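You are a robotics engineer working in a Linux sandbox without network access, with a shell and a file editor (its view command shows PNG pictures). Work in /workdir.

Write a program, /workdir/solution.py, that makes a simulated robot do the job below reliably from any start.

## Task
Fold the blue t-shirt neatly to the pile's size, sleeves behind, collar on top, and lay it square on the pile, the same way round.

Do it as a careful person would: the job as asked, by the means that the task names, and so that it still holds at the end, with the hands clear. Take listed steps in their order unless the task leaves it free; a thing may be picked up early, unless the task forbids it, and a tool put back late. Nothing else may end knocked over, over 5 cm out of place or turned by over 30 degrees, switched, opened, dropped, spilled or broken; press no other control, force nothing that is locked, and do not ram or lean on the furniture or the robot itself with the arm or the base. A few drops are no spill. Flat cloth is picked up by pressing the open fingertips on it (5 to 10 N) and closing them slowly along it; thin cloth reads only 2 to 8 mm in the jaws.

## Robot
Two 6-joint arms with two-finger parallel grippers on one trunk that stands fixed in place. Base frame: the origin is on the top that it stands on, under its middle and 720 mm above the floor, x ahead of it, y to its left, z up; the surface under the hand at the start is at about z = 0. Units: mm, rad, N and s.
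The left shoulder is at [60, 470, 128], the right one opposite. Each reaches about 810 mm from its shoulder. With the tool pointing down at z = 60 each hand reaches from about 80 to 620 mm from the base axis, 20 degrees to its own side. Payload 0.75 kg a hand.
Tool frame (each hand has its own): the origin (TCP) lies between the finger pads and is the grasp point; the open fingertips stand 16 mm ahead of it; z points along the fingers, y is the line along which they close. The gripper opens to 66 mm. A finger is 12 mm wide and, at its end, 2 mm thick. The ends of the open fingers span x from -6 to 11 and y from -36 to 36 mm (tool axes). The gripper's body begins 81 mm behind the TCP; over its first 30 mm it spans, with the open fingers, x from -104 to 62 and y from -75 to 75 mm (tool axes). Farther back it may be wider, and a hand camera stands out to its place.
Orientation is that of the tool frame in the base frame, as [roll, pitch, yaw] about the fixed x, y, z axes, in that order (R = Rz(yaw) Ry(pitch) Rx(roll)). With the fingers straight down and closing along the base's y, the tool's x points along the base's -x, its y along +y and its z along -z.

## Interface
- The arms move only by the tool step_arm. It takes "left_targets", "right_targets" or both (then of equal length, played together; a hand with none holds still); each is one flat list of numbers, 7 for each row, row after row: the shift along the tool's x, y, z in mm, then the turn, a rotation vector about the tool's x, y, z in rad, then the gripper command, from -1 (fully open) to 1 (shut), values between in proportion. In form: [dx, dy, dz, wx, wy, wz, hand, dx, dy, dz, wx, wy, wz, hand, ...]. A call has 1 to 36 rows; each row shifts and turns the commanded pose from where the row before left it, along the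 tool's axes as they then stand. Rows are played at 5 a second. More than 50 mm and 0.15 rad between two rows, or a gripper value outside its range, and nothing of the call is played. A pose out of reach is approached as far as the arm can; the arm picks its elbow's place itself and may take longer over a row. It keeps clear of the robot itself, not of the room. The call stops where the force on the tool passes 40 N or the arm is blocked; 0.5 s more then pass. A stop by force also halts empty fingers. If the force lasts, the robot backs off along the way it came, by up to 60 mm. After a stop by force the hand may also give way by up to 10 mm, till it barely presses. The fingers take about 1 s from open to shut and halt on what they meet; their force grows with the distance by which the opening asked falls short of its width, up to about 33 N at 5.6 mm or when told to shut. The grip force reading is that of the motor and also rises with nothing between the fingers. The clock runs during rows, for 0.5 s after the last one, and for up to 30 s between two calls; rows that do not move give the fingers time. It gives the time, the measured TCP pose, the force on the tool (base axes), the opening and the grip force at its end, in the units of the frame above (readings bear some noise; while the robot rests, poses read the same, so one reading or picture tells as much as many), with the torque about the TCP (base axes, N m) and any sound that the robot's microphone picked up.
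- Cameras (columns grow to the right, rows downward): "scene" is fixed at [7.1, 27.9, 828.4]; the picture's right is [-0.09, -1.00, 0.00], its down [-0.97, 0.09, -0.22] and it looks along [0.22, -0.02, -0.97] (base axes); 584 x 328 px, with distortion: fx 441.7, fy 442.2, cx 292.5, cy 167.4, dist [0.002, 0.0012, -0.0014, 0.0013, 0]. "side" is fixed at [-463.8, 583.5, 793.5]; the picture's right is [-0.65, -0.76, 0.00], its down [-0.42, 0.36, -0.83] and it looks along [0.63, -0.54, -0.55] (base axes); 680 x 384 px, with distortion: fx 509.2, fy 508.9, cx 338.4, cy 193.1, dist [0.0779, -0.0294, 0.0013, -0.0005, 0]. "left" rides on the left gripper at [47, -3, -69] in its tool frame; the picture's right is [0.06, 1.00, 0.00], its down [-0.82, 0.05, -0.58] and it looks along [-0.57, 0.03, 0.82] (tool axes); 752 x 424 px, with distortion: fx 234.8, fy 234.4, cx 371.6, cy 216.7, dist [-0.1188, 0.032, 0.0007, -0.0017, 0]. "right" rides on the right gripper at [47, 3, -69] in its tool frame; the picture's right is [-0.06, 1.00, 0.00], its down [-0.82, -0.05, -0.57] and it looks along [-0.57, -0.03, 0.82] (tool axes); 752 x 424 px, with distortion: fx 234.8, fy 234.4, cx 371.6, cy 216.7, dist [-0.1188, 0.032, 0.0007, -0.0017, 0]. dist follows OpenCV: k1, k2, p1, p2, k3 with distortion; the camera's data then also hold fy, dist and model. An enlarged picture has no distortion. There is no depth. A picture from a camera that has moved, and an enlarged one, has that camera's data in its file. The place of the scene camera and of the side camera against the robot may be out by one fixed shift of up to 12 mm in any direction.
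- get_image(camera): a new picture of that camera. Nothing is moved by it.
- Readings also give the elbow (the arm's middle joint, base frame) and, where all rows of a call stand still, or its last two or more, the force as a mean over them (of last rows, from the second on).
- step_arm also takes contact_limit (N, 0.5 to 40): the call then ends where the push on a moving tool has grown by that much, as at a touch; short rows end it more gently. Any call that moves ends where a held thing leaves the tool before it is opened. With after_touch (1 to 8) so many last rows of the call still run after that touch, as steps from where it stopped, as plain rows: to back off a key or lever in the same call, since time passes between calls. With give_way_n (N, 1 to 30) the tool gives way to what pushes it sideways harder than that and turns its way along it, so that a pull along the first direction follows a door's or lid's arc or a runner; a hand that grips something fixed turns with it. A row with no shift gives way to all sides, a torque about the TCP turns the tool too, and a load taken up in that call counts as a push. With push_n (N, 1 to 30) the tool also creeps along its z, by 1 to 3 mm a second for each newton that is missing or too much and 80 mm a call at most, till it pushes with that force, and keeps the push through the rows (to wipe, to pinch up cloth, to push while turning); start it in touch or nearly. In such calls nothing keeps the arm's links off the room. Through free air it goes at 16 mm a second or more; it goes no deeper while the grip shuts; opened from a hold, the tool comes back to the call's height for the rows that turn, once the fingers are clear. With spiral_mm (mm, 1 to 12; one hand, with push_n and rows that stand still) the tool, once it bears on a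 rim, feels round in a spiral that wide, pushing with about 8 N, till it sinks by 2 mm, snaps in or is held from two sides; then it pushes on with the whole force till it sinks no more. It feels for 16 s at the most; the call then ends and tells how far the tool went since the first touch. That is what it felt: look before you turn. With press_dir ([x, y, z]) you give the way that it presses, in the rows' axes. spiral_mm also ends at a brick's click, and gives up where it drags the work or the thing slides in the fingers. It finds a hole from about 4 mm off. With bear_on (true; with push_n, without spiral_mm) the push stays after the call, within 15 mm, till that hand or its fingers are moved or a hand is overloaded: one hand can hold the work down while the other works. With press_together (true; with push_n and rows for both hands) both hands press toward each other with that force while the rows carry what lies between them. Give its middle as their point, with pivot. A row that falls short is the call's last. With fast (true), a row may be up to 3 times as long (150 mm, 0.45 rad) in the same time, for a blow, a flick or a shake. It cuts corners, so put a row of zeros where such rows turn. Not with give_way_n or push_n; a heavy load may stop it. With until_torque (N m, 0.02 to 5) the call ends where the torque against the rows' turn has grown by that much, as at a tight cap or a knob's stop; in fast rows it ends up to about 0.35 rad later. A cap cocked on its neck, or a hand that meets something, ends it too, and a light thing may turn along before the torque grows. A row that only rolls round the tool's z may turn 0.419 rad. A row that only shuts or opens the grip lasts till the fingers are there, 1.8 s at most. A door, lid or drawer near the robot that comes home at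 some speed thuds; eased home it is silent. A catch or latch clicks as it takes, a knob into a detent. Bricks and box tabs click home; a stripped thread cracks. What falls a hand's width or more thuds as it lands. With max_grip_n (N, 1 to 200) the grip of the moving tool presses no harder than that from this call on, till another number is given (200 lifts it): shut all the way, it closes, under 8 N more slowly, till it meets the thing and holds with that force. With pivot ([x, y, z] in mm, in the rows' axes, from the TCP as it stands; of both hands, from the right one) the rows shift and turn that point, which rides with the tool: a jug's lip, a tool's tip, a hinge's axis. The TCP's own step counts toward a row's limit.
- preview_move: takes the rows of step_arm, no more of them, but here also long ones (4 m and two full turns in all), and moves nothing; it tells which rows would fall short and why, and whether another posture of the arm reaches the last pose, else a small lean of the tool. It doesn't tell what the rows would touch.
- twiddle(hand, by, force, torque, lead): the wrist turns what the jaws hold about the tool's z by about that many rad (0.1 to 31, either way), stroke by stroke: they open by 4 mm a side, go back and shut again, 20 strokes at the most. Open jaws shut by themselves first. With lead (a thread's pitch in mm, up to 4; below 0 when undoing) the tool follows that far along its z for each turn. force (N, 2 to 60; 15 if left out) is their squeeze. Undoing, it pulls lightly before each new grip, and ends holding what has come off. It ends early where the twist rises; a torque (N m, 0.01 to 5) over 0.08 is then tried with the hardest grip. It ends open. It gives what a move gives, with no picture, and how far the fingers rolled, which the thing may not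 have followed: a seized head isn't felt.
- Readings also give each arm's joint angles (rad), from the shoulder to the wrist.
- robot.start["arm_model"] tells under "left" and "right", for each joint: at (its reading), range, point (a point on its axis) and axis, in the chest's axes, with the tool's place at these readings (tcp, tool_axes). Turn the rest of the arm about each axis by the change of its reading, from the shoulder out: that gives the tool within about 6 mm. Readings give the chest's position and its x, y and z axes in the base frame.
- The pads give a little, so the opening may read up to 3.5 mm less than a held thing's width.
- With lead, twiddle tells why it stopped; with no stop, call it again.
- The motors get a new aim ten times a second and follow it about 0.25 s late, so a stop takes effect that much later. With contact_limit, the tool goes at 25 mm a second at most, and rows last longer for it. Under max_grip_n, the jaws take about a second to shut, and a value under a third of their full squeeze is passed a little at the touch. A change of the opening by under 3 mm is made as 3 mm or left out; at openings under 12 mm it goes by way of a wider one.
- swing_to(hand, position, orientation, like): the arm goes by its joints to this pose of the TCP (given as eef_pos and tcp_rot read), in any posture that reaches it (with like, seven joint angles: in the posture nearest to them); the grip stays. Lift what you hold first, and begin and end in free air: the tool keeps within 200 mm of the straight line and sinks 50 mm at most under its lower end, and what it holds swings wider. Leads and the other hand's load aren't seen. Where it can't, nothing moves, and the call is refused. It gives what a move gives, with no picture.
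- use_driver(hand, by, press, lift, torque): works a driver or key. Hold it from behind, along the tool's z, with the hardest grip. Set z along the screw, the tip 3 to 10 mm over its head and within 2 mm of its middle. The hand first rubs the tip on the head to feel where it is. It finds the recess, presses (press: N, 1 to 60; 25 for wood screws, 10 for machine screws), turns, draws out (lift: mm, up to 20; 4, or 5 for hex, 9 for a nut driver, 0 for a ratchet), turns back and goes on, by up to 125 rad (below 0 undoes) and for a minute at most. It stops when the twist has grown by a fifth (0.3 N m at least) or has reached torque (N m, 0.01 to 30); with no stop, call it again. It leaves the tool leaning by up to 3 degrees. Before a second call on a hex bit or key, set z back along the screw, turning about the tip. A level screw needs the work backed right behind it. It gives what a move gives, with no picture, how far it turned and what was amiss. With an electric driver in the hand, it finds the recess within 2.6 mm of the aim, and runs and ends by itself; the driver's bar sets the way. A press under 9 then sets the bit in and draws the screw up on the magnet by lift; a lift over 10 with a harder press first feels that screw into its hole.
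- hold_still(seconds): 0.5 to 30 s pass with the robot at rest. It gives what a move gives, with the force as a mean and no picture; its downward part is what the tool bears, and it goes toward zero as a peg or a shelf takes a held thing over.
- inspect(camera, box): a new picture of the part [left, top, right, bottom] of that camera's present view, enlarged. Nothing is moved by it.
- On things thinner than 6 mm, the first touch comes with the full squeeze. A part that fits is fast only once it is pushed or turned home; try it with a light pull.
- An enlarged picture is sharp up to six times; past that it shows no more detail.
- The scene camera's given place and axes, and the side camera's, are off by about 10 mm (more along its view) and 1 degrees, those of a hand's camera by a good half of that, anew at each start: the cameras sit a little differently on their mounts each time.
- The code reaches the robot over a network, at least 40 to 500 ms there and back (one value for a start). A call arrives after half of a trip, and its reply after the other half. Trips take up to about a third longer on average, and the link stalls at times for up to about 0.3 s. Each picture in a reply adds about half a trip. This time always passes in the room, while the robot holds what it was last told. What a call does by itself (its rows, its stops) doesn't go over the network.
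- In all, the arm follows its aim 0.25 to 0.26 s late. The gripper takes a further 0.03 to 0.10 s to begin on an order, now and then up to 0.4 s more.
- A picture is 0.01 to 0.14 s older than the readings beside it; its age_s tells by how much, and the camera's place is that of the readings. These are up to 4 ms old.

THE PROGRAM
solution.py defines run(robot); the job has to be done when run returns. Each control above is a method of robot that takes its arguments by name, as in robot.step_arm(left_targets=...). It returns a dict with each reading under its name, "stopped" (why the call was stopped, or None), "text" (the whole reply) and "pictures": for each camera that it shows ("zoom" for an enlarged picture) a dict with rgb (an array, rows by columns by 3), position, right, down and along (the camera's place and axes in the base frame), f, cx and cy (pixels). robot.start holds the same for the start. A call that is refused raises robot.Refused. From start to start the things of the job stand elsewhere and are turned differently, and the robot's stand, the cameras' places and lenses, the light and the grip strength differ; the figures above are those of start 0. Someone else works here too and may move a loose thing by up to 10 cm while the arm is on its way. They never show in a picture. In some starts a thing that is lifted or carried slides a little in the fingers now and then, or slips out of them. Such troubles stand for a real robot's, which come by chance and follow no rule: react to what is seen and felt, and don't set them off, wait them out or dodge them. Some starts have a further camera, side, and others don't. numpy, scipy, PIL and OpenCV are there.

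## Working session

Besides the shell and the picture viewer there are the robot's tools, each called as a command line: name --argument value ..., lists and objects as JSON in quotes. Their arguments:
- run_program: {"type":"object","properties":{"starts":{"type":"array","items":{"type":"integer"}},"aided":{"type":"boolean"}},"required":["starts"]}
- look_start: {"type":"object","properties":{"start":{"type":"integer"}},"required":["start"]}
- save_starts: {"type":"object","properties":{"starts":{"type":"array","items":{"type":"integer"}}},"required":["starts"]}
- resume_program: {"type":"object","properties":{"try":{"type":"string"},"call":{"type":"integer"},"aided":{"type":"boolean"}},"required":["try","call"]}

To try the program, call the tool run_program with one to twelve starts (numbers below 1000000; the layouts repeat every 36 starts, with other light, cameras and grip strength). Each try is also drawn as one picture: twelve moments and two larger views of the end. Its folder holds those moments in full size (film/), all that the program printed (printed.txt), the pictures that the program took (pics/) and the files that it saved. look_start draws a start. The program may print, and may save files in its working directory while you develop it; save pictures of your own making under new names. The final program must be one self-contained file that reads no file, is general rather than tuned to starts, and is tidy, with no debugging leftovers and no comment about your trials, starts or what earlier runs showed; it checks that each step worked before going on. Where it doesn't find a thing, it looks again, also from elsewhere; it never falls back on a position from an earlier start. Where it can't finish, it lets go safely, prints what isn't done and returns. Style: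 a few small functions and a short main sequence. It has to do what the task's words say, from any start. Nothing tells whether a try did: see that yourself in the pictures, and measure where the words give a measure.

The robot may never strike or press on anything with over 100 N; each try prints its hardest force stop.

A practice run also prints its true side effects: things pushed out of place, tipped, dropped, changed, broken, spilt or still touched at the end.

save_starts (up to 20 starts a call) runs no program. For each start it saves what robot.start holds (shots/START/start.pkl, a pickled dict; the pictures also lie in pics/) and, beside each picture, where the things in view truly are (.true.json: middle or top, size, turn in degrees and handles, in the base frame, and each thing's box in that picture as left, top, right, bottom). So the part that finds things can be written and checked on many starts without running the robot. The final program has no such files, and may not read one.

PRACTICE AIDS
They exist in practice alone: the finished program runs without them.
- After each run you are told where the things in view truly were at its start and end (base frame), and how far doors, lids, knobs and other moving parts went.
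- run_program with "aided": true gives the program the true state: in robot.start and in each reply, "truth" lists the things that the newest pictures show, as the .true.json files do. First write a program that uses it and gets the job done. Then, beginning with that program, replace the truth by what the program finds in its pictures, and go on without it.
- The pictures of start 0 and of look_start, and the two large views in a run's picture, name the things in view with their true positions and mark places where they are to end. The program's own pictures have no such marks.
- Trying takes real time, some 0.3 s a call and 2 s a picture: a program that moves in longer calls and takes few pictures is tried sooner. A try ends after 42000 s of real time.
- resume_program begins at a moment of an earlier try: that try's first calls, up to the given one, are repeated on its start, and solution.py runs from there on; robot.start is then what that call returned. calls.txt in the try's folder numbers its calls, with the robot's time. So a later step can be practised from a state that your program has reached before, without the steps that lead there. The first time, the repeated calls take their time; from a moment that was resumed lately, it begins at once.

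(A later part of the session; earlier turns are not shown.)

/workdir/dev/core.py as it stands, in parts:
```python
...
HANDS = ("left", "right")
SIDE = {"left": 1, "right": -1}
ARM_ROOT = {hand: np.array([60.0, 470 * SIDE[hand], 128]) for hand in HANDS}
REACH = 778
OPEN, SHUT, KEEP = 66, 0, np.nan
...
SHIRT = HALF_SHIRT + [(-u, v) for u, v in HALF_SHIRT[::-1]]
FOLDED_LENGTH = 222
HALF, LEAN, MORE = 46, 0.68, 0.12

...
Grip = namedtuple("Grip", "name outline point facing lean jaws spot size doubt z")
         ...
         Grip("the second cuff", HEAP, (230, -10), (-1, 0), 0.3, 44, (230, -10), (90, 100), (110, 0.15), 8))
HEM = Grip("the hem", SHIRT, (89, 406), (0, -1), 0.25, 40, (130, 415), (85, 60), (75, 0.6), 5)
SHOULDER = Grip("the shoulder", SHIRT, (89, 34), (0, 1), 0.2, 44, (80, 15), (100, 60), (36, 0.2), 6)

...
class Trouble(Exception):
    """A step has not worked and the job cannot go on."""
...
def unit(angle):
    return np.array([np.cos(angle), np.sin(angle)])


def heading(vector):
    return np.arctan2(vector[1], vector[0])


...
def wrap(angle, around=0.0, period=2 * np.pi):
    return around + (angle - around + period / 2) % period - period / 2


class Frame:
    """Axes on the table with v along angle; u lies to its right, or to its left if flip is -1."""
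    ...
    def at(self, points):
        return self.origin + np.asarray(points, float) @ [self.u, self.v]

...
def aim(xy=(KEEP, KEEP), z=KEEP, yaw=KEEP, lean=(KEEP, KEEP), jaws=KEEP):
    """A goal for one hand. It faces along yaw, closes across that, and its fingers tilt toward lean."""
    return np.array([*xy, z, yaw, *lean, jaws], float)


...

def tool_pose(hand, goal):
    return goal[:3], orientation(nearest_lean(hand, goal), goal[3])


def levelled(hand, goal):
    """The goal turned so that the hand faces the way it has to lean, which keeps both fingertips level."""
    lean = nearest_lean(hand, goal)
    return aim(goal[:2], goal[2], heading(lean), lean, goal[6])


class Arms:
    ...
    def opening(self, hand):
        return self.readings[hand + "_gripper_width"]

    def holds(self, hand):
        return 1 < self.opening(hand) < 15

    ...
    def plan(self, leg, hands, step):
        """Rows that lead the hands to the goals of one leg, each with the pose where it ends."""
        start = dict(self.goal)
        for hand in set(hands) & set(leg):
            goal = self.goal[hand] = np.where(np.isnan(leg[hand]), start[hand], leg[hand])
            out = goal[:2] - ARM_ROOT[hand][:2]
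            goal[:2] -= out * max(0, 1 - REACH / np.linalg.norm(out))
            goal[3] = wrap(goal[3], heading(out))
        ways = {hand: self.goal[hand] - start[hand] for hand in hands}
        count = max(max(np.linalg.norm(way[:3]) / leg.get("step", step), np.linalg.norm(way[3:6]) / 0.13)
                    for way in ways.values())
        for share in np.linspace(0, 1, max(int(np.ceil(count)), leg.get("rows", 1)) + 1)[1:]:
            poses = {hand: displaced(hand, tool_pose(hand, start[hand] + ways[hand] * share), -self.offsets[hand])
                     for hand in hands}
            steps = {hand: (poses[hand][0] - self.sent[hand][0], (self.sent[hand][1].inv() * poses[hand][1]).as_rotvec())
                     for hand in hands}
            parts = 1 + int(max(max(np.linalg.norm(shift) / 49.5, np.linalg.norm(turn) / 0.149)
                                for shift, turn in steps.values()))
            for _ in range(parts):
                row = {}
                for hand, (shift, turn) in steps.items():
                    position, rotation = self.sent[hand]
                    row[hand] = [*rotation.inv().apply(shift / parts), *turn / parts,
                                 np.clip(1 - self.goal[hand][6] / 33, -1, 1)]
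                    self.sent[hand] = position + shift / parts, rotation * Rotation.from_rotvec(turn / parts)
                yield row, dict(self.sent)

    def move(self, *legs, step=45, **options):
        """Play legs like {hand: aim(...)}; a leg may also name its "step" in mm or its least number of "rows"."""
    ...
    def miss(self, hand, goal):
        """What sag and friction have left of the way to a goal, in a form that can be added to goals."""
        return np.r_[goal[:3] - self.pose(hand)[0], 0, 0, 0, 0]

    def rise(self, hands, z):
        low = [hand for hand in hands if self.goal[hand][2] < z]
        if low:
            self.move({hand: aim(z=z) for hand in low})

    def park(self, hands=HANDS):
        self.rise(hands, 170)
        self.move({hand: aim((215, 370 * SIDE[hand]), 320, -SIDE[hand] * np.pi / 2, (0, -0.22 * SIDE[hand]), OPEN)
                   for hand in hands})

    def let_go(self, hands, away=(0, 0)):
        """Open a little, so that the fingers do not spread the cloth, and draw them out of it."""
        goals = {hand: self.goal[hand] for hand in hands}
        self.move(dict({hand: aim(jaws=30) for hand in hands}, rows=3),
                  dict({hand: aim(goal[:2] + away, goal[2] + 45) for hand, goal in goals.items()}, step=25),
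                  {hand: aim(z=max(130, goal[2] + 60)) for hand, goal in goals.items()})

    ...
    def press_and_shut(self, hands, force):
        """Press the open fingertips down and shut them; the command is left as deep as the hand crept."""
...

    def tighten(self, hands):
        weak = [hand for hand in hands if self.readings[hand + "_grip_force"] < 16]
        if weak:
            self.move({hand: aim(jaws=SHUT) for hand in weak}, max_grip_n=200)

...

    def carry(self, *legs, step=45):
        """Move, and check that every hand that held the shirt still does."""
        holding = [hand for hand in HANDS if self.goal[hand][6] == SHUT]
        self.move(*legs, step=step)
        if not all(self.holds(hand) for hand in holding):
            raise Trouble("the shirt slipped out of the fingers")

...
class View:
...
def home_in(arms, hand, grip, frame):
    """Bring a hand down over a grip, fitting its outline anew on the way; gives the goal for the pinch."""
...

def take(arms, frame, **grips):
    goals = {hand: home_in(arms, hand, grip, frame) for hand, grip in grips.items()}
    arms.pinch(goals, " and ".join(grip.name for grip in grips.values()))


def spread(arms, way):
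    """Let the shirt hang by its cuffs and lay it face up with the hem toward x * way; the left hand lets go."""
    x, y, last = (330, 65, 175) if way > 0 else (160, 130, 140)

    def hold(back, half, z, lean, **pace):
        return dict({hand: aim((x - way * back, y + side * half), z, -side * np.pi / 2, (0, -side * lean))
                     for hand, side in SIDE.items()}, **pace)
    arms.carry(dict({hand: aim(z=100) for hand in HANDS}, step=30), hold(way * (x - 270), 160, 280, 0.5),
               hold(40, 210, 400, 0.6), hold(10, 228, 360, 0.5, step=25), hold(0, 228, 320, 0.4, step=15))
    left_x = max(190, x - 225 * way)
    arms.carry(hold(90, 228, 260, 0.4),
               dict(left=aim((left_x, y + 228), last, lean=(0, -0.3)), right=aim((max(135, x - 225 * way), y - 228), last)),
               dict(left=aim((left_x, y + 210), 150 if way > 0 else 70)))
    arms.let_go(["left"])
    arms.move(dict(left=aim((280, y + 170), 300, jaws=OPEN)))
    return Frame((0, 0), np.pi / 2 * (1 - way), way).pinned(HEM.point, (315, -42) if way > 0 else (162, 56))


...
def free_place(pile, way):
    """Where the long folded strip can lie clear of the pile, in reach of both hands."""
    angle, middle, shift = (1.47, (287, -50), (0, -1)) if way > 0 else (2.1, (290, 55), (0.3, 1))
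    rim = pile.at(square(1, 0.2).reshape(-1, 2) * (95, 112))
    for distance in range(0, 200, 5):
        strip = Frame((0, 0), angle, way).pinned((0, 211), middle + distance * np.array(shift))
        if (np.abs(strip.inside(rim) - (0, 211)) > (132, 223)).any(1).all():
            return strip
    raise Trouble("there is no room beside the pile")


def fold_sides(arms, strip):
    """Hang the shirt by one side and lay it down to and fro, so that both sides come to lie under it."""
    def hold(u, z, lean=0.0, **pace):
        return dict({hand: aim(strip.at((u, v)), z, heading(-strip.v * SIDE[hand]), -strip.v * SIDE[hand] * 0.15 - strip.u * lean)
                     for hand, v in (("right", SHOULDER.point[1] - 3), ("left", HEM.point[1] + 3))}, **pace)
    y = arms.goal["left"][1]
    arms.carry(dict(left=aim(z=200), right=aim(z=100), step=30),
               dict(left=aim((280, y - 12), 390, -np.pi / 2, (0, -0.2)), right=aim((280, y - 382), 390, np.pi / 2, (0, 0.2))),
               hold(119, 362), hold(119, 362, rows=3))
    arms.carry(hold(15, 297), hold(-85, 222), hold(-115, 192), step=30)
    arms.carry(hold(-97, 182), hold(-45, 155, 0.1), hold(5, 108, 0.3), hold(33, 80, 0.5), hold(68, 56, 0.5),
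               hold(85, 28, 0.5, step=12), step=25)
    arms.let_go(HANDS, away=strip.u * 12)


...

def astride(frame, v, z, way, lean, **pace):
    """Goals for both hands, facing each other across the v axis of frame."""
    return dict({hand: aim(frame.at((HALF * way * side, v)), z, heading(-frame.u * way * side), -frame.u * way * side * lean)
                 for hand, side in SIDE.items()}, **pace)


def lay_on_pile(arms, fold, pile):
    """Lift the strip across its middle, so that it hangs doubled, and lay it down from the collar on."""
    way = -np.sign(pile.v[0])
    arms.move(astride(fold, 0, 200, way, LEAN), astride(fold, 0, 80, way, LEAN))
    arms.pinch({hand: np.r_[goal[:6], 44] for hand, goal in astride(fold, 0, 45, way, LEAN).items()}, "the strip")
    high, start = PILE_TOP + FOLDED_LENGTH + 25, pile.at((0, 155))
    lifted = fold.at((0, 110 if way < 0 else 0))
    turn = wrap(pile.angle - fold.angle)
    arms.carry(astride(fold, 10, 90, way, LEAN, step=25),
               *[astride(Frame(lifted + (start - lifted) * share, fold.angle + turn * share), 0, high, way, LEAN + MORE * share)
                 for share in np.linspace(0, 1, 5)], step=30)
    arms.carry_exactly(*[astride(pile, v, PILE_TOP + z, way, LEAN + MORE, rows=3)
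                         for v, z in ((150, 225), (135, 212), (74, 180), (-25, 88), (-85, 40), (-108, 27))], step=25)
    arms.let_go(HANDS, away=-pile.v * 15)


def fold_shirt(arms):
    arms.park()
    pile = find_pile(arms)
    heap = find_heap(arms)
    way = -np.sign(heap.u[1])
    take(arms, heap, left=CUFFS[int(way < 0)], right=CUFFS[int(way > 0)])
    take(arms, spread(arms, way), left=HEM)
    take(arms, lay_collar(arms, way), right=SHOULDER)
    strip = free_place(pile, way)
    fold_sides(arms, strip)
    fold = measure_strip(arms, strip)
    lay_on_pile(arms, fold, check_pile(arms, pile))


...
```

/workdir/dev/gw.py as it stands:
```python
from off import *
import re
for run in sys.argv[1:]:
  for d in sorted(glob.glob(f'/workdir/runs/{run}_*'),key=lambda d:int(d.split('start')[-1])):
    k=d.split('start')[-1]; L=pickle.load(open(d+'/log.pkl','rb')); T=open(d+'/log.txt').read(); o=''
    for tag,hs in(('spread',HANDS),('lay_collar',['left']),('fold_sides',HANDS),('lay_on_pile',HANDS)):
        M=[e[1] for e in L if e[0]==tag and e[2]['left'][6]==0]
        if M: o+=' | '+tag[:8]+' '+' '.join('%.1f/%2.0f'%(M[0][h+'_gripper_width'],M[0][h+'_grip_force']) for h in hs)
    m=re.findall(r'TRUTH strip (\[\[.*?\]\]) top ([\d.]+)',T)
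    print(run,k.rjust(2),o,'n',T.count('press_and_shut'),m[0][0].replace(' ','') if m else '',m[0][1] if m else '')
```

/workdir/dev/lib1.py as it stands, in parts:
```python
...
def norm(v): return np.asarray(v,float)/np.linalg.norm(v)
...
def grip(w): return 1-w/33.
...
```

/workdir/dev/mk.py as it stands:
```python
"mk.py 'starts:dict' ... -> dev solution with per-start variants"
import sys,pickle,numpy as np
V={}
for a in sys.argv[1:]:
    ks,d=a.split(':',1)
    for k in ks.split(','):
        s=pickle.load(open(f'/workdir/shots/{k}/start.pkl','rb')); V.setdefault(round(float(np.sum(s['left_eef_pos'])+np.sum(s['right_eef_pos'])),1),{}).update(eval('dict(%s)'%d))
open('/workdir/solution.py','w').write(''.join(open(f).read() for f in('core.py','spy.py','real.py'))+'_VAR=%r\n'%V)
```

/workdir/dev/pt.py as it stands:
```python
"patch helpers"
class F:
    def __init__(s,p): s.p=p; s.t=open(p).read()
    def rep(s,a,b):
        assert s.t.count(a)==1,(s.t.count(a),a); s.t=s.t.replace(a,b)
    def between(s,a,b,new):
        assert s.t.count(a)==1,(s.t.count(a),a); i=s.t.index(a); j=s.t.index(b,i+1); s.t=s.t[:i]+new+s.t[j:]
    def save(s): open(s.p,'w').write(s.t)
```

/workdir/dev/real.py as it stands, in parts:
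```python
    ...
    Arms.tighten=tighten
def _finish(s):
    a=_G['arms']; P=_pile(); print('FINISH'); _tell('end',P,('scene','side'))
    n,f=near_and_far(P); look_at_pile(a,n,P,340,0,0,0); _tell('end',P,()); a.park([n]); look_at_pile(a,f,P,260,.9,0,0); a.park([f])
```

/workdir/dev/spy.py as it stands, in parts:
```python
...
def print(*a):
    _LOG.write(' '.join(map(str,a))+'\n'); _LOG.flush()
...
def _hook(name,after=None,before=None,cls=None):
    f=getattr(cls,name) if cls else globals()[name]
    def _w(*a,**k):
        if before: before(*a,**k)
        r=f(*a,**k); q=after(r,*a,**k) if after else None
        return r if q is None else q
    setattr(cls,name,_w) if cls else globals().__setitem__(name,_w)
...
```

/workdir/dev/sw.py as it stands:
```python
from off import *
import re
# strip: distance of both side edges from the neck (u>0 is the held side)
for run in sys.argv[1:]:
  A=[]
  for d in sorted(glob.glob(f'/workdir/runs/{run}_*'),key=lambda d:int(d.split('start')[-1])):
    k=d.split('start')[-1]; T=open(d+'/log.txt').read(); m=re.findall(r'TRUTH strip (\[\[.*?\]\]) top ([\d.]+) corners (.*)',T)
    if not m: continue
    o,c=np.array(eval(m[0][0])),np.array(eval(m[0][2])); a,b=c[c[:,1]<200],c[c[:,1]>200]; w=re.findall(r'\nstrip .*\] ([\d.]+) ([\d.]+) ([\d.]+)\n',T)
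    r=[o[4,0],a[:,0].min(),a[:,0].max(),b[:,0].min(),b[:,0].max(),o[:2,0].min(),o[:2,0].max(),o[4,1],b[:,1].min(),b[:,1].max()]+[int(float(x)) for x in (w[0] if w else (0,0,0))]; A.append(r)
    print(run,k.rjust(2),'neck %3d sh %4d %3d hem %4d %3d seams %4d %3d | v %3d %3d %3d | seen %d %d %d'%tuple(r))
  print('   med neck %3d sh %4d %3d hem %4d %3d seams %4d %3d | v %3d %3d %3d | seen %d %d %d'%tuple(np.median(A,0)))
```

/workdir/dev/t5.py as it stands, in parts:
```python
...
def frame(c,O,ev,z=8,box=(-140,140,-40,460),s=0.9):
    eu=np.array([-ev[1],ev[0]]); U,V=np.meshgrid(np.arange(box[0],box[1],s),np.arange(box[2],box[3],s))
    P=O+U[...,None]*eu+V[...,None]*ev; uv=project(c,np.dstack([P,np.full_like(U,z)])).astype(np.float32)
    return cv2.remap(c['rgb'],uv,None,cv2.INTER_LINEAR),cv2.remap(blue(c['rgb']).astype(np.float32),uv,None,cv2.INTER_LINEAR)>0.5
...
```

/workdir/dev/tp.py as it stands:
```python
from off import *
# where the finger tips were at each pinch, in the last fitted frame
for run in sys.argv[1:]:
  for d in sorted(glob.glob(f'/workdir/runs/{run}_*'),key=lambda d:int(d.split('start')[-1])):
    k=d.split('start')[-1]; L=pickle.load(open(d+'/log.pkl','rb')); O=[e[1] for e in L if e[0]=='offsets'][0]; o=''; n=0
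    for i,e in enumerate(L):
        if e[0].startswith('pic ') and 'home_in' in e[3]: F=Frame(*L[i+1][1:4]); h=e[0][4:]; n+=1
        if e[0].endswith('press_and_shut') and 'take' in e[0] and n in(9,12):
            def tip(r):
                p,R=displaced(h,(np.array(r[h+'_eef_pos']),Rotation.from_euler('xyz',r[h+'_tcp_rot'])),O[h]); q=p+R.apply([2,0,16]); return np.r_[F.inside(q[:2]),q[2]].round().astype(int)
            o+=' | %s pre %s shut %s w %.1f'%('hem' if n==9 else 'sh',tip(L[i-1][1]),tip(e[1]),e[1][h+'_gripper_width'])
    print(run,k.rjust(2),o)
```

```bash
cd /workdir/dev; cp core.py core_v2.py; python3 - <<'E'
from pt import F
f=F('core.py')
f.rep("HALF, LEAN, MORE = 46, 0.68, 0.12","HALF, LEAN, MORE, JAWS = 60, 0.58, 0.2, 56")
f.rep('''HEM = Grip("the hem", SHIRT, (89, 406),''','''HEM = Grip("the hem", SHIRT, (97, 401),''')
f.rep('''SHOULDER = Grip("the shoulder", SHIRT, (89, 34),''','''SHOULDER = Grip("the shoulder", SHIRT, (97, 36),''')
f.between("    def tighten(self, hands):","    def carry(self",'''        weak = [hand for hand in hands if self.readings[hand + "_grip_force"] < 15]
        if weak:
            self.move({hand: aim(jaws=SHUT) for hand in weak}, max_grip_n=18)

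    def pinch(self, goals, what, thickness=1, force=6):
        """Pinch up the cloth under the goals. A grip thinner than thickness is spread out again and tried harder."""
        goals = {hand: levelled(hand, goal) for hand, goal in goals.items()}
        for attempt in range(4):
            self.move(dict(goals, rows=3), step=25)
            self.move({hand: aim((goal + self.miss(hand, goal))[:2] + unit(goal[3]) * 3 * attempt)
                       for hand, goal in goals.items()}, {hand: aim(z=21) for hand in goals}, step=10)
            self.press_and_shut(goals, force + 2 * attempt)
            goals = {hand: goal for hand, goal in goals.items()
                     if not self.holds(hand) or (self.opening(hand) < thickness and attempt < 2)}
            if not goals:
                return
            self.move({hand: aim(jaws=goal[6]) for hand, goal in goals.items()})
        raise Trouble("the fingers got no hold of " + what)

''')
f.rep("self.sent[hand][1]\n\n        weak","self.sent[hand][1]\n        weak")
f.rep('''def take(arms, frame, **grips):
    goals = {hand: home_in(arms, hand, grip, frame) for hand, grip in grips.items()}
    arms.pinch(goals, " and ".join(grip.name for grip in grips.values()))''','''def take(arms, frame, thickness=1, **grips):
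    goals = {hand: home_in(arms, hand, grip, frame) for hand, grip in grips.items()}
    arms.pinch(goals, " and ".join(grip.name for grip in grips.values()), thickness)''')
f.rep("take(arms, spread(arms, way), left=HEM)","take(arms, spread(arms, way), thickness=2.65, left=HEM)")
f.rep("x, y, last = (330, 65, 175) if way > 0 else (160, 130, 140)","x, y, early, last = (330, 68, (-48, -44), 175) if way > 0 else (160, 130, (40, 10), 140)")
f.rep("hold(40, 210, 400, 0.6), hold(10, 228, 360, 0.5, step=25), hold(0, 228, 320, 0.4, step=15))","hold(early[0], 210, 400, 0.6), hold(early[1], 228, 365, 0.5, step=25), hold(0, 228, 320, 0.4, step=15))")
f.between("               hold(119, 362), hold(119, 362, rows=3))","    arms.let_go(HANDS, away=strip.u * 12)",'''               hold(119, 370), hold(119, 370, rows=3))
    arms.carry(hold(15, 305), hold(-85, 230), hold(-117, 199), step=30)
    arms.carry(hold(-97, 189), hold(-39, 161, 0.1), hold(15, 109, 0.3), hold(44, 79, 0.5), hold(77, 54, 0.5),
               hold(93, 28, 0.5, step=12), step=25)
''')
f.rep("> (132, 223)","> (139, 223)")
f.between("def astride(","def lay_on_pile",'''def astride(frame, v, z, way, lean, **pace):
    """Goals for both hands, facing each other across the v axis of frame and shifted together into reach."""
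    places = {hand: frame.at((HALF * way * side, v)) for hand, side in SIDE.items()}
    shift = sum(into_reach(hand, place) for hand, place in places.items())
    return dict({hand: aim(places[hand] + shift, z, heading(-frame.u * way * side),
                           -frame.u * way * side * (lean - 0.16 * way * side)) for hand, side in SIDE.items()}, **pace)


''')
f.rep('''            out = goal[:2] - ARM_ROOT[hand][:2]
            goal[:2] -= out * max(0, 1 - REACH / np.linalg.norm(out))
            goal[3] = wrap(goal[3], heading(out))''','''            goal[:2] += into_reach(hand, goal[:2])
            goal[3] = wrap(goal[3], heading(goal[:2] - ARM_ROOT[hand][:2]))''')
f.rep('''def tool_pose(hand, goal):''','''def into_reach(hand, xy):
    """The least shift that brings a place within the hand's reach."""
    back = ARM_ROOT[hand][:2] - xy
    return back * max(0, 1 - REACH / np.linalg.norm(back))


def tool_pose(hand, goal):''')
f.rep('''np.r_[goal[:6], 44] for hand, goal in astride(fold, 0, 45, way, LEAN).items()}, "the strip")''','''np.r_[goal[:6], JAWS] for hand, goal in astride(fold, 0, 45, way, LEAN).items()}, "the strip", 3.9, 9)''')
f.rep("(-85, 40), (-108, 27))]","(-82, 40), (-102, 27))]")
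f.save()
s=open('real.py').read(); a=s.index("    def tighten"); b=s.index("def _finish")
s=s[:a]+'''    def trials(r,arms,strip):
        way=strip.flip; F=Frame(strip.at((0,0)),strip.angle+np.pi)
        for v,(jaws,force) in zip((-365,-295),_G.get('T',globals().get('TRIALS',()))):
            if v==-365: arms.rise(HANDS,150); arms.move(astride(F,v,200,way,LEAN))
            arms.move(astride(F,v,80,way,LEAN)); goals={h:levelled(h,np.r_[g[:6],jaws]) for h,g in astride(F,v,45,way,LEAN).items()}
            arms.move(dict(goals,rows=3),{h:aim(z=21) for h in goals},step=15); arms.press_and_shut(goals,force); w=[arms.opening(h) for h in HANDS]
            arms.move({h:aim(z=50) for h in HANDS},step=15); print('  TRIAL',jaws,force,w,[(arms.opening(h),arms.readings[h+'_grip_force']) for h in HANDS])
            arms.move({h:aim(z=18) for h in HANDS},step=15); arms.move({h:aim(jaws=jaws) for h in HANDS}); arms.move({h:aim(z=80) for h in HANDS})
        if globals().get('TRIALS'): arms.park()
    _hook('fold_sides',trials)
'''+s[b:]
open('real.py','w').write(s)
E
sed -n '/def press_and_shut/,/def carry(/p' core.py; cat dry.sh; cat dry.py 2>/dev/null | head -40
```

```text
    def press_and_shut(self, hands, force):
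        """Press the open fingertips down and shut them; the command is left as deep as the hand crept."""
        down = np.mean([self.pose(hand)[1].inv().apply([0, 0, -1]) for hand in hands], 0)
        self.move(dict({hand: aim() for hand in hands}, rows=7), {hand: aim(jaws=SHUT) for hand in hands},
                  push_n=force, press_dir=(down / np.linalg.norm(down)).tolist(), max_grip_n=25)
        for hand in hands:
            self.goal[hand][2] = self.pose(hand)[0][2] - 5
            self.sent[hand] = np.r_[self.sent[hand][0][:2], self.read_pose(hand)[0][2] - 5], self.sent[hand][1]
        weak = [hand for hand in hands if self.readings[hand + "_grip_force"] < 15]
        if weak:
            self.move({hand: aim(jaws=SHUT) for hand in weak}, max_grip_n=18)

    def pinch(self, goals, what, thickness=1, force=6):
        """Pinch up the cloth under the goals. A grip thinner than thickness is spread out again and tried harder."""
        goals = {hand: levelled(hand, goal) for hand, goal in goals.items()}
        for attempt in range(4):
            self.move(dict(goals, rows=3), step=25)
            self.move({hand: aim((goal + self.miss(hand, goal))[:2] + unit(goal[3]) * 3 * attempt)
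                       for hand, goal in goals.items()}, {hand: aim(z=21) for hand in goals}, step=10)
            self.press_and_shut(goals, force + 2 * attempt)
            goals = {hand: goal for hand, goal in goals.items()
                     if not self.holds(hand) or (self.opening(hand) < thickness and attempt < 2)}
            if not goals:
                return
            self.move({hand: aim(jaws=goal[6]) for hand, goal in goals.items()})
        raise Trouble("the fingers got no hold of " + what)

    def carry(self, *legs, step=45):
for k in "$@"; do python3 fake.py $k 2>/dev/null; echo $k $(grep -E "STRIP|CRASH|Not done" /tmp/log.txt) $(grep LEVEL /tmp/log.txt | grep -o "\[.*") $(grep WARN /tmp/log.txt | tr ' ' '\n' | grep -E "$PAT"); done
```

```bash
cd /workdir/dev; python3 mk.py '3,7,13:TRIALS=((64,6),(64,12))' '16,2,0:TRIALS=((44,12),(64,6))' '19,21:TRIALS=((64,12),(44,12))'; PAT='.' bash dry.sh 0 2 3 7 13 16 19 21 26 29 20 9 | cut -c1-420; grep -A2 "trials.press" /tmp/log.txt | head
```

```text
0 STRIP at [422. -42.1] WARN spread/basel:-42 trials/hands:-24
2 STRIP at [413. -72.1] WARN spread/basel:-42 trials/hands:-23 lay_on_pile/baser:-42 lay_on_pile.let_go/baser:-45 park.rise/baser:-45 park/baser:-45
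3 STRIP at [ 399.5 -117.1] WARN spread/basel:-42 trials/hands:-23 lay_on_pile/baser:-33 lay_on_pile.let_go/baser:-32 park.rise/baser:-32 park/baser:-38
7 STRIP at [407. -92.1] WARN spread/basel:-42 trials/hands:-23 lay_on_pile.let_go/baser:-17 park.rise/baser:-17 park/baser:-16
13 STRIP at [419. -52.1] WARN spread/basel:-42 trials/hands:-25 park/polel:-23
16 STRIP at [411.5 -77.1] WARN spread/basel:-42 trials/hands:-23 lay_on_pile/baser:-11 lay_on_pile.let_go/baser:-11 park.rise/baser:-10 park/baser:-13
19 STRIP at [ 404. -102.1] WARN spread/basel:-42 trials/hands:-23 lay_on_pile/baser:-22 park/baser:-12
21 STRIP at [408.5 -87.1] WARN spread/basel:-42 trials/hands:-23
26 STRIP at [ 265.8 -359.9] WARN take.home_in/hands:-10 lay_collar/baser:-11 lay_on_pile/basel:-16
29 STRIP at [ 265.8 -294.9] WARN take.home_in/hands:-10 lay_collar/baser:-11 lay_on_pile/basel:-39
20 STRIP at [ 265.8 -269.9] WARN take.home_in/hands:-10 lay_collar/baser:-11 lay_on_pile/basel:-39
9 STRIP at [ 265.8 -354.9] WARN take.home_in/hands:-10 lay_collar/baser:-11 lay_on_pile/poler:-39
```

```bash
cd /workdir/dev; sed -i 's/if v==-365: arms.rise(HANDS,150); /if v==-355: arms.park(); /; s/(-365,-295)/(-355,-288)/' real.py; python3 mk.py '3,7,13:TRIALS=((64,6),(64,12))' '16,2,0:TRIALS=((44,12),(64,6))' '19,21:TRIALS=((64,12),(44,12))'; PAT='trials|hands' bash dry.sh 0 2 3 7 13 16 19 21 | cut -c1-420; grep -A2 "trials.*press" /tmp/log.txt | head; grep -A2 "lay_on_pile" /tmp/log.txt | cut -c1-110 | head -40
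```

```text
0 STRIP at [422. -42.1]
2 STRIP at [413. -72.1]
3 STRIP at [ 399.5 -117.1]
7 STRIP at [407. -92.1]
13 STRIP at [419. -52.1]
16 STRIP at [411.5 -77.1]
19 STRIP at [ 404. -102.1]
21 STRIP at [408.5 -87.1]
84 trials.press_and_shut wall 0 clock 112.7 
    l cmd [281. 250.  21.] off [-0. -0.  5.] rot [-0. -0.  0.] tilt 42 cross 0 F [0.2, 0.7, -0.3] w 3.0 gf 25
    r cmd [178. 189.  21.] off [0. 0. 5.] rot [ 0. -0.  0.] tilt 30 cross 0 F [-2.1, -3.1, -1.4] w 3.0 gf 25
--
91 trials.press_and_shut wall 0 clock 121.0 
    l cmd [315. 192.  21.] off [-0. -0.  5.] rot [-0. -0.  0.] tilt 42 cross 0 F [0.2, 0.7, -0.3] w 3.0 gf 25
    r cmd [211. 131.  21.] off [0. 0. 5.] rot [ 0. -0. -0.] tilt 24 cross 0 F [-2.1, -3.1, -1.4] w 3.0 gf 25
115 lay_on_pile wall 0 clock 151.8 
    l cmd [349. 133.  80.] off [-0. -0.  5.] rot [-0. -0.  0.] tilt 42 cross 0 F [0.2, 0.7, -0.3] w 66.0 gf 0
    r cmd [246.  72.  80.] off [0. 0. 5.] rot [ 0. -0. -0.] tilt 24 cross 0 F [-2.1, -3.1, -1.4] w 66.0 gf 0
116 lay_on_pile.pinch wall 0 clock 152.9 
    l cmd [349. 133.  45.] off [-0. -0.  5.] rot [-0. -0.  0.] tilt 42 cross 0 F [0.2, 0.7, -0.3] w 56.0 gf 0
    r cmd [246.  72.  45.] off [0. 0. 5.] rot [ 0. -0. -0.] tilt 24 cross 0 F [-2.1, -3.1, -1.4] w 56.0 gf 0
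117 lay_on_pile.pinch wall 0 clock 154.2 
    l cmd [349. 133.  21.] off [-0. -0.  5.] rot [-0. -0.  0.] tilt 42 cross 0 F [0.2, 0.7, -0.3] w 56.0 gf 0
    r cmd [246.  72.  21.] off [0. 0. 5.] rot [ 0. -0. -0.] tilt 24 cross 0 F [-2.1, -3.1, -1.4] w 56.0 gf 0
118 lay_on_pile.pinch.press_and_shut wall 0 clock 156.3 
    l cmd [349. 133.  21.] off [-0. -0.  5.] rot [-0. -0.  0.] tilt 42 cross 0 F [0.2, 0.7, -0.3] w 3.0 gf 25
    r cmd [246.  72.  21.] off [0. 0. 5.] rot [ 0. -0. -0.] tilt 24 cross 0 F [-2.1, -3.1, -1.4] w 3.0 gf 25
119 lay_on_pile.pinch wall 0 clock 157.0 
    l cmd [349. 133.  21.] off [-0. -0.  5.] rot [-0. -0.  0.] tilt 42 cross 0 F [0.2, 0.7, -0.3] w 56.0 gf 0
    r cmd [246.  72.  21.] off [0. 0. 5.] rot [ 0. -0. -0.] tilt 24 cross 0 F [-2.1, -3.1, -1.4] w 56.0 gf 0
120 lay_on_pile.pinch wall 0 clock 158.1 
    l cmd [349. 133.  45.] off [-0. -0.  5.] rot [-0. -0.  0.] tilt 42 cross 0 F [0.2, 0.7, -0.3] w 56.0 gf 0
    r cmd [246.  72.  45.] off [0. 0. 5.] rot [ 0. -0. -0.] tilt 24 cross 0 F [-2.1, -3.1, -1.4] w 56.0 gf 0
121 lay_on_pile.pinch wall 0 clock 159.4 
    l cmd [347. 132.  21.] off [-0. -0.  5.] rot [-0. -0.  0.] tilt 42 cross 0 F [0.2, 0.7, -0.3] w 56.0 gf 0
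    r cmd [248.  74.  21.] off [0. 0. 5.] rot [ 0. -0. -0.] tilt 24 cross 0 F [-2.1, -3.1, -1.4] w 56.0 gf 0
122 lay_on_pile.pinch.press_and_shut wall 0 clock 161.5 
    l cmd [347. 132.  21.] off [-0. -0.  5.] rot [-0. -0.  0.] tilt 42 cross 0 F [0.2, 0.7, -0.3] w 3.0 gf 25
    r cmd [248.  74.  21.] off [0. 0. 5.] rot [ 0. -0. -0.] tilt 24 cross 0 F [-2.1, -3.1, -1.4] w 3.0 gf 25
123 lay_on_pile.pinch wall 0 clock 162.2 
    l cmd [347. 132.  21.] off [-0. -0.  5.] rot [-0. -0.  0.] tilt 42 cross 0 F [0.2, 0.7, -0.3] w 56.0 gf 0
    r cmd [248.  74.  21.] off [0. 0. 5.] rot [ 0. -0. -0.] tilt 24 cross 0 F [-2.1, -3.1, -1.4] w 56.0 gf 0
124 lay_on_pile.pinch wall 0 clock 163.3 
    l cmd [349. 133.  45.] off [-0. -0.  5.] rot [-0. -0.  0.] tilt 42 cross 0 F [0.2, 0.7, -0.3] w 56.0 gf 0
    r cmd [246.  72.  45.] off [0. 0. 5.] rot [ 0. -0. -0.] tilt 24 cross 0 F [-2.1, -3.1, -1.4] w 56.0 gf 0
125 lay_on_pile.pinch wall 0 clock 164.6 
    l cmd [344. 130.  21.] off [-0. -0.  5.] rot [-0. -0.  0.] tilt 42 cross 0 F [0.2, 0.7, -0.3] w 56.0 gf 0
    r cmd [251.  76.  21.] off [0. 0. 5.] rot [ 0. -0. -0.] tilt 24 cross 0 F [-2.1, -3.1, -1.4] w 56.0 gf 0
126 lay_on_pile.pinch.press_and_shut wall 0 clock 166.7 
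    l cmd [344. 130.  21.] off [-0. -0.  5.] rot [-0. -0.  0.] tilt 42 cross 0 F [0.2, 0.7, -0.3] w 3.0 gf 25
    r cmd [251.  76.  21.] off [0. 0. 5.] rot [ 0. -0. -0.] tilt 24 cross 0 F [-2.1, -3.1, -1.4] w 3.0 gf 25
127 lay_on_pile wall 0 clock 172.0 
    l cmd [ 398. -231.  289.] off [-0.  0.  5.] rot [-0. -0.  0.] tilt 97 cross 46 F [0.2, 0.7, -0.3] w 3.0 gf
    r cmd [ 348. -339.  289.] off [ 0. -0.  5.] rot [ 0. -0. -0.] tilt 36 cross 0 F [-2.1, -3.1, -1.4] w 3.0 g
--
```

```bash
cd /workdir/dev; python3 - <<'E'
from pt import F
f=F('core.py')
f.rep("def pinch(self, goals, what, thickness=1, force=6):","def pinch(self, goals, what, thickness=1, force=6, farther=3):")
f.rep("unit(goal[3]) * 3 * attempt","unit(goal[3]) * farther * attempt")
f.rep('"the strip", 3.9, 9)','"the strip", 3.9, 9, 0)')
f.save()
E
python3 mk.py '3,7,13:TRIALS=((64,6),(64,12))' '16,2,0:TRIALS=((44,12),(64,6))' '19,21:TRIALS=((64,12),(44,12))'; PAT='trials|hands' bash dry.sh 0 9
```

```text
0 STRIP at [422. -42.1]
9 STRIP at [ 265.8 -354.9] take.home_in/hands:-10
```

run_program --starts '[0,2,3,7,13,16,19,21,26,29,20,9]' --aided true

```text
start 0: the program ran to its end; ended at 225 s after 138 calls; force stops 0; side effects: none; picture: runs/022_start0/film.png
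truly, at the start (base frame, mm): blue t-shirt middle [229.0, 65.0, 25.0], its own corners (two of the hem, then the upper outer ends) [[196.0, 89.0, 2.0], [222.0, 31.0, 39.0], [220.0, -44.0, 18.0], [208.0, 180.0, 1.0]], the middle of its top edge [329.0, -20.0, 5.0], 23% lying open; folded t-shirt middle [280.0, -223.0, 31.0], turned -78.0 degrees; folded t-shirt middle [290.0, -211.0, 10.0], turned -81.0 degrees
truly, at the end (base frame, mm): blue t-shirt middle [267.0, -231.0, 57.0], its own corners (two of the hem, then the upper outer ends) [[341.0, -162.0, 46.0], [314.0, -257.0, 52.0], [342.0, -255.0, 63.0], [340.0, -230.0, 57.0]], the middle of its top edge [393.0, -217.0, 43.0], 30% lying open; folded t-shirt middle [280.0, -223.0, 31.0], turned -78.0 degrees; folded t-shirt middle [290.0, -211.0, 10.0], turned -81.0 degrees

start 2: the program ran to its end; ended at 283 s after 138 calls; force stops 0; side effects: none; picture: runs/022_start2/film.png
truly, at the start (base frame, mm): blue t-shirt middle [245.0, 20.0, 25.0], its own corners (two of the hem, then the upper outer ends) [[205.0, 24.0, 2.0], [257.0, -13.0, 39.0], [294.0, -79.0, 18.0], [169.0, 108.0, 1.0]], the middle of its top edge [375.0, -3.0, 5.0], 22% lying open; folded t-shirt middle [219.0, -260.0, 31.0], turned -80.0 degrees; folded t-shirt middle [230.0, -248.0, 10.0], turned -83.0 degrees
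truly, at the end (base frame, mm): blue t-shirt middle [201.0, -266.0, 55.0], its own corners (two of the hem, then the upper outer ends) [[277.0, -194.0, 47.0], [265.0, -282.0, 48.0], [282.0, -263.0, 54.0], [256.0, -263.0, 43.0]], the middle of its top edge [322.0, -244.0, 43.0], 31% lying open; folded t-shirt middle [219.0, -261.0, 31.0], turned -80.0 degrees; folded t-shirt middle [230.0, -248.0, 10.0], turned -83.0 degrees

start 3: the program ran to its end; ended at 248 s after 138 calls; force stops 0; side effects: none; picture: runs/022_start3/film.png
truly, at the start (base frame, mm): blue t-shirt middle [216.0, 14.0, 25.0], its own corners (two of the hem, then the upper outer ends) [[185.0, 40.0, 2.0], [207.0, -20.0, 39.0], [200.0, -94.0, 18.0], [203.0, 130.0, 1.0]], the middle of its top edge [310.0, -77.0, 5.0], 22% lying open; folded t-shirt middle [188.0, -274.0, 31.0], turned -100.0 degrees; folded t-shirt middle [198.0, -277.0, 10.0], turned -103.0 degrees
truly, at the end (base frame, mm): blue t-shirt middle [172.0, -271.0, 56.0], its own corners (two of the hem, then the upper outer ends) [[246.0, -247.0, 46.0], [204.0, -334.0, 53.0], [248.0, -291.0, 59.0], [204.0, -296.0, 43.0]], the middle of its top edge [302.0, -295.0, 42.0], 31% lying open; folded t-shirt middle [188.0, -274.0, 31.0], turned -100.0 degrees; folded t-shirt middle [198.0, -277.0, 10.0], turned -103.0 degrees

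start 7: the program ran to its end; ended at 236 s after 138 calls; force stops 0; side effects: none; picture: runs/022_start7/film.png
truly, at the start (base frame, mm): blue t-shirt middle [247.0, 34.0, 25.0], its own corners (two of the hem, then the upper outer ends) [[206.0, 35.0, 2.0], [260.0, 2.0, 39.0], [302.0, -60.0, 18.0], [164.0, 117.0, 1.0]], the middle of its top edge [377.0, 22.0, 5.0], 22% lying open; folded t-shirt middle [250.0, -294.0, 31.0], turned -67.0 degrees; folded t-shirt middle [258.0, -287.0, 10.0], turned -69.0 degrees
truly, at the end (base frame, mm): blue t-shirt middle [235.0, -302.0, 57.0], its own corners (two of the hem, then the upper outer ends) [[302.0, -260.0, 47.0], [327.0, -340.0, 50.0], [322.0, -269.0, 58.0], [271.0, -288.0, 57.0]], the middle of its top edge [333.0, -235.0, 43.0], 29% lying open; folded t-shirt middle [250.0, -295.0, 31.0], turned -67.0 degrees; folded t-shirt middle [258.0, -287.0, 10.0], turned -69.0 degrees

start 13: the program ran to its end; ended at 231 s after 142 calls; force stops 0; side effects: none; picture: runs/022_start13/film.png
truly, at the start (base frame, mm): blue t-shirt middle [146.0, 108.0, 25.0], its own corners (two of the hem, then the upper outer ends) [[107.0, 117.0, 2.0], [154.0, 74.0, 39.0], [183.0, 5.0, 18.0], [80.0, 205.0, 1.0]], the middle of its top edge [272.0, 72.0, 5.0], 23% lying open; folded t-shirt middle [201.0, -182.0, 31.0], turned -57.0 degrees; folded t-shirt middle [206.0, -177.0, 10.0], turned -60.0 degrees
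truly, at the end (base frame, mm): blue t-shirt middle [180.0, -192.0, 55.0], its own corners (two of the hem, then the upper outer ends) [[205.0, -112.0, 47.0], [264.0, -228.0, 45.0], [231.0, -147.0, 51.0], [232.0, -157.0, 43.0]], the middle of its top edge [284.0, -125.0, 43.0], 31% lying open; folded t-shirt middle [200.0, -183.0, 31.0], turned -58.0 degrees; folded t-shirt middle [205.0, -177.0, 10.0], turned -60.0 degrees

start 16: the program ran to its end; ended at 247 s after 138 calls; force stops 0; side effects: none; picture: runs/022_start16/film.png
truly, at the start (base frame, mm): blue t-shirt middle [158.0, 108.0, 25.0], its own corners (two of the hem, then the upper outer ends) [[118.0, 107.0, 2.0], [174.0, 77.0, 39.0], [218.0, 16.0, 18.0], [73.0, 187.0, 1.0]], the middle of its top edge [289.0, 101.0, 5.0], 22% lying open; folded t-shirt middle [221.0, -233.0, 31.0], turned -109.0 degrees; folded t-shirt middle [230.0, -231.0, 10.0], turned -111.0 degrees
truly, at the end (base frame, mm): blue t-shirt middle [206.0, -242.0, 52.0], its own corners (two of the hem, then the upper outer ends) [[293.0, -187.0, 45.0], [207.0, -332.0, 33.0], [265.0, -311.0, 44.0], [294.0, -272.0, 43.0]], the middle of its top edge [332.0, -286.0, 34.0], 35% lying open; folded t-shirt middle [221.0, -233.0, 31.0], turned -109.0 degrees; folded t-shirt middle [230.0, -231.0, 10.0], turned -111.0 degrees

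start 19: the program ran to its end; ended at 240 s after 141 calls; force stops 0; side effects: none; picture: runs/022_start19/film.png
truly, at the start (base frame, mm): blue t-shirt middle [223.0, 117.0, 25.0], its own corners (two of the hem, then the upper outer ends) [[183.0, 114.0, 2.0], [240.0, 86.0, 39.0], [287.0, 28.0, 18.0], [134.0, 192.0, 1.0]], the middle of its top edge [355.0, 116.0, 5.0], 23% lying open; folded t-shirt middle [188.0, -237.0, 31.0], turned -117.0 degrees; folded t-shirt middle [197.0, -233.0, 10.0], turned -120.0 degrees
truly, at the end (base frame, mm): blue t-shirt middle [172.0, -227.0, 56.0], its own corners (two of the hem, then the upper outer ends) [[269.0, -227.0, 49.0], [199.0, -312.0, 56.0], [219.0, -280.0, 69.0], [215.0, -262.0, 60.0]], the middle of its top edge [272.0, -283.0, 43.0], 30% lying open; folded t-shirt middle [188.0, -237.0, 31.0], turned -117.0 degrees; folded t-shirt middle [197.0, -233.0, 10.0], turned -120.0 degrees

start 21: the program ran to its end; ended at 254 s after 138 calls; force stops 0; side effects: none; picture: runs/022_start21/film.png
truly, at the start (base frame, mm): blue t-shirt middle [230.0, 61.0, 25.0], its own corners (two of the hem, then the upper outer ends) [[199.0, 87.0, 2.0], [221.0, 27.0, 39.0], [215.0, -47.0, 18.0], [216.0, 177.0, 1.0]], the middle of its top edge [325.0, -30.0, 5.0], 23% lying open; folded t-shirt middle [244.0, -243.0, 31.0], turned -115.0 degrees; folded t-shirt middle [253.0, -239.0, 10.0], turned -118.0 degrees
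truly, at the end (base frame, mm): blue t-shirt middle [223.0, -240.0, 53.0], its own corners (two of the hem, then the upper outer ends) [[309.0, -234.0, 51.0], [237.0, -290.0, 53.0], [290.0, -307.0, 44.0], [277.0, -290.0, 49.0]], the middle of its top edge [343.0, -297.0, 43.0], 33% lying open; folded t-shirt middle [244.0, -243.0, 31.0], turned -115.0 degrees; folded t-shirt middle [253.0, -239.0, 10.0], turned -118.0 degrees

start 26: the program ran to its end; ended at 245 s after 122 calls; force stops 0; side effects: none; picture: runs/022_start26/film.png
truly, at the start (base frame, mm): blue t-shirt middle [175.0, -92.0, 25.0], its own corners (two of the hem, then the upper outer ends) [[206.0, -119.0, 2.0], [185.0, -59.0, 39.0], [193.0, 16.0, 18.0], [186.0, -209.0, 1.0]], the middle of its top edge [82.0, 0.0, 5.0], 22% lying open; folded t-shirt middle [235.0, 181.0, 31.0], turned 83.0 degrees; folded t-shirt middle [225.0, 184.0, 10.0], turned 81.0 degrees
truly, at the end (base frame, mm): blue t-shirt middle [251.0, 187.0, 55.0], its own corners (two of the hem, then the upper outer ends) [[159.0, 139.0, 60.0], [168.0, 253.0, 50.0], [186.0, 205.0, 52.0], [210.0, 225.0, 67.0]], the middle of its top edge [143.0, 213.0, 43.0], 29% lying open; folded t-shirt middle [235.0, 181.0, 31.0], turned 83.0 degrees; folded t-shirt middle [225.0, 184.0, 10.0], turned 81.0 degrees

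start 29: the program ran to its end; ended at 203 s after 127 calls; force stops 0; side effects: none; picture: runs/022_start29/film.png
truly, at the start (base frame, mm): blue t-shirt middle [203.0, -7.0, 25.0], its own corners (two of the hem, then the upper outer ends) [[240.0, -23.0, 2.0], [202.0, 28.0, 39.0], [186.0, 101.0, 18.0], [249.0, -114.0, 1.0]], the middle of its top edge [86.0, 52.0, 5.0], 23% lying open; folded t-shirt middle [243.0, 286.0, 31.0], turned 114.0 degrees; folded t-shirt middle [235.0, 279.0, 10.0], turned 112.0 degrees
truly, at the end (base frame, mm): blue t-shirt middle [252.0, 284.0, 56.0], its own corners (two of the hem, then the upper outer ends) [[212.0, 203.0, 50.0], [134.0, 307.0, 50.0], [196.0, 250.0, 47.0], [181.0, 276.0, 59.0]], the middle of its top edge [152.0, 238.0, 43.0], 28% lying open; folded t-shirt middle [243.0, 286.0, 31.0], turned 114.0 degrees; folded t-shirt middle [235.0, 279.0, 10.0], turned 112.0 degrees

start 20: the program ran to its end; ended at 235 s after 137 calls; force stops 0; side effects: none; picture: runs/022_start20/film.png
truly, at the start (base frame, mm): blue t-shirt middle [230.0, -15.0, 25.0], its own corners (two of the hem, then the upper outer ends) [[266.0, -33.0, 2.0], [231.0, 20.0, 39.0], [221.0, 94.0, 18.0], [269.0, -125.0, 1.0]], the middle of its top edge [117.0, 52.0, 5.0], 23% lying open; folded t-shirt middle [230.0, 285.0, 31.0], turned 103.0 degrees; folded t-shirt middle [220.0, 273.0, 10.0], turned 101.0 degrees
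truly, at the end (base frame, mm): blue t-shirt middle [245.0, 296.0, 59.0], its own corners (two of the hem, then the upper outer ends) [[209.0, 260.0, 47.0], [173.0, 289.0, 45.0], [211.0, 281.0, 56.0], [202.0, 207.0, 43.0]], the middle of its top edge [97.0, 309.0, 58.0], 29% lying open; folded t-shirt middle [230.0, 285.0, 31.0], turned 103.0 degrees; folded t-shirt middle [220.0, 273.0, 10.0], turned 101.0 degrees

start 9: the program ran to its end; ended at 187 s after 119 calls; force stops 0; side effects: none; picture: runs/022_start9/film.png
truly, at the start (base frame, mm): blue t-shirt middle [189.0, -71.0, 25.0], its own corners (two of the hem, then the upper outer ends) [[225.0, -91.0, 2.0], [192.0, -36.0, 39.0], [183.0, 38.0, 18.0], [225.0, -182.0, 1.0]], the middle of its top edge [79.0, -1.0, 5.0], 23% lying open; folded t-shirt middle [170.0, 185.0, 31.0], turned 89.0 degrees; folded t-shirt middle [160.0, 183.0, 10.0], turned 87.0 degrees
truly, at the end (base frame, mm): blue t-shirt middle [184.0, 193.0, 56.0], its own corners (two of the hem, then the upper outer ends) [[95.0, 143.0, 45.0], [101.0, 281.0, 46.0], [139.0, 205.0, 50.0], [122.0, 202.0, 57.0]], the middle of its top edge [68.0, 191.0, 43.0], 29% lying open; folded t-shirt middle [170.0, 185.0, 31.0], turned 89.0 degrees; folded t-shirt middle [160.0, 183.0, 10.0], turned 87.0 degrees
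```

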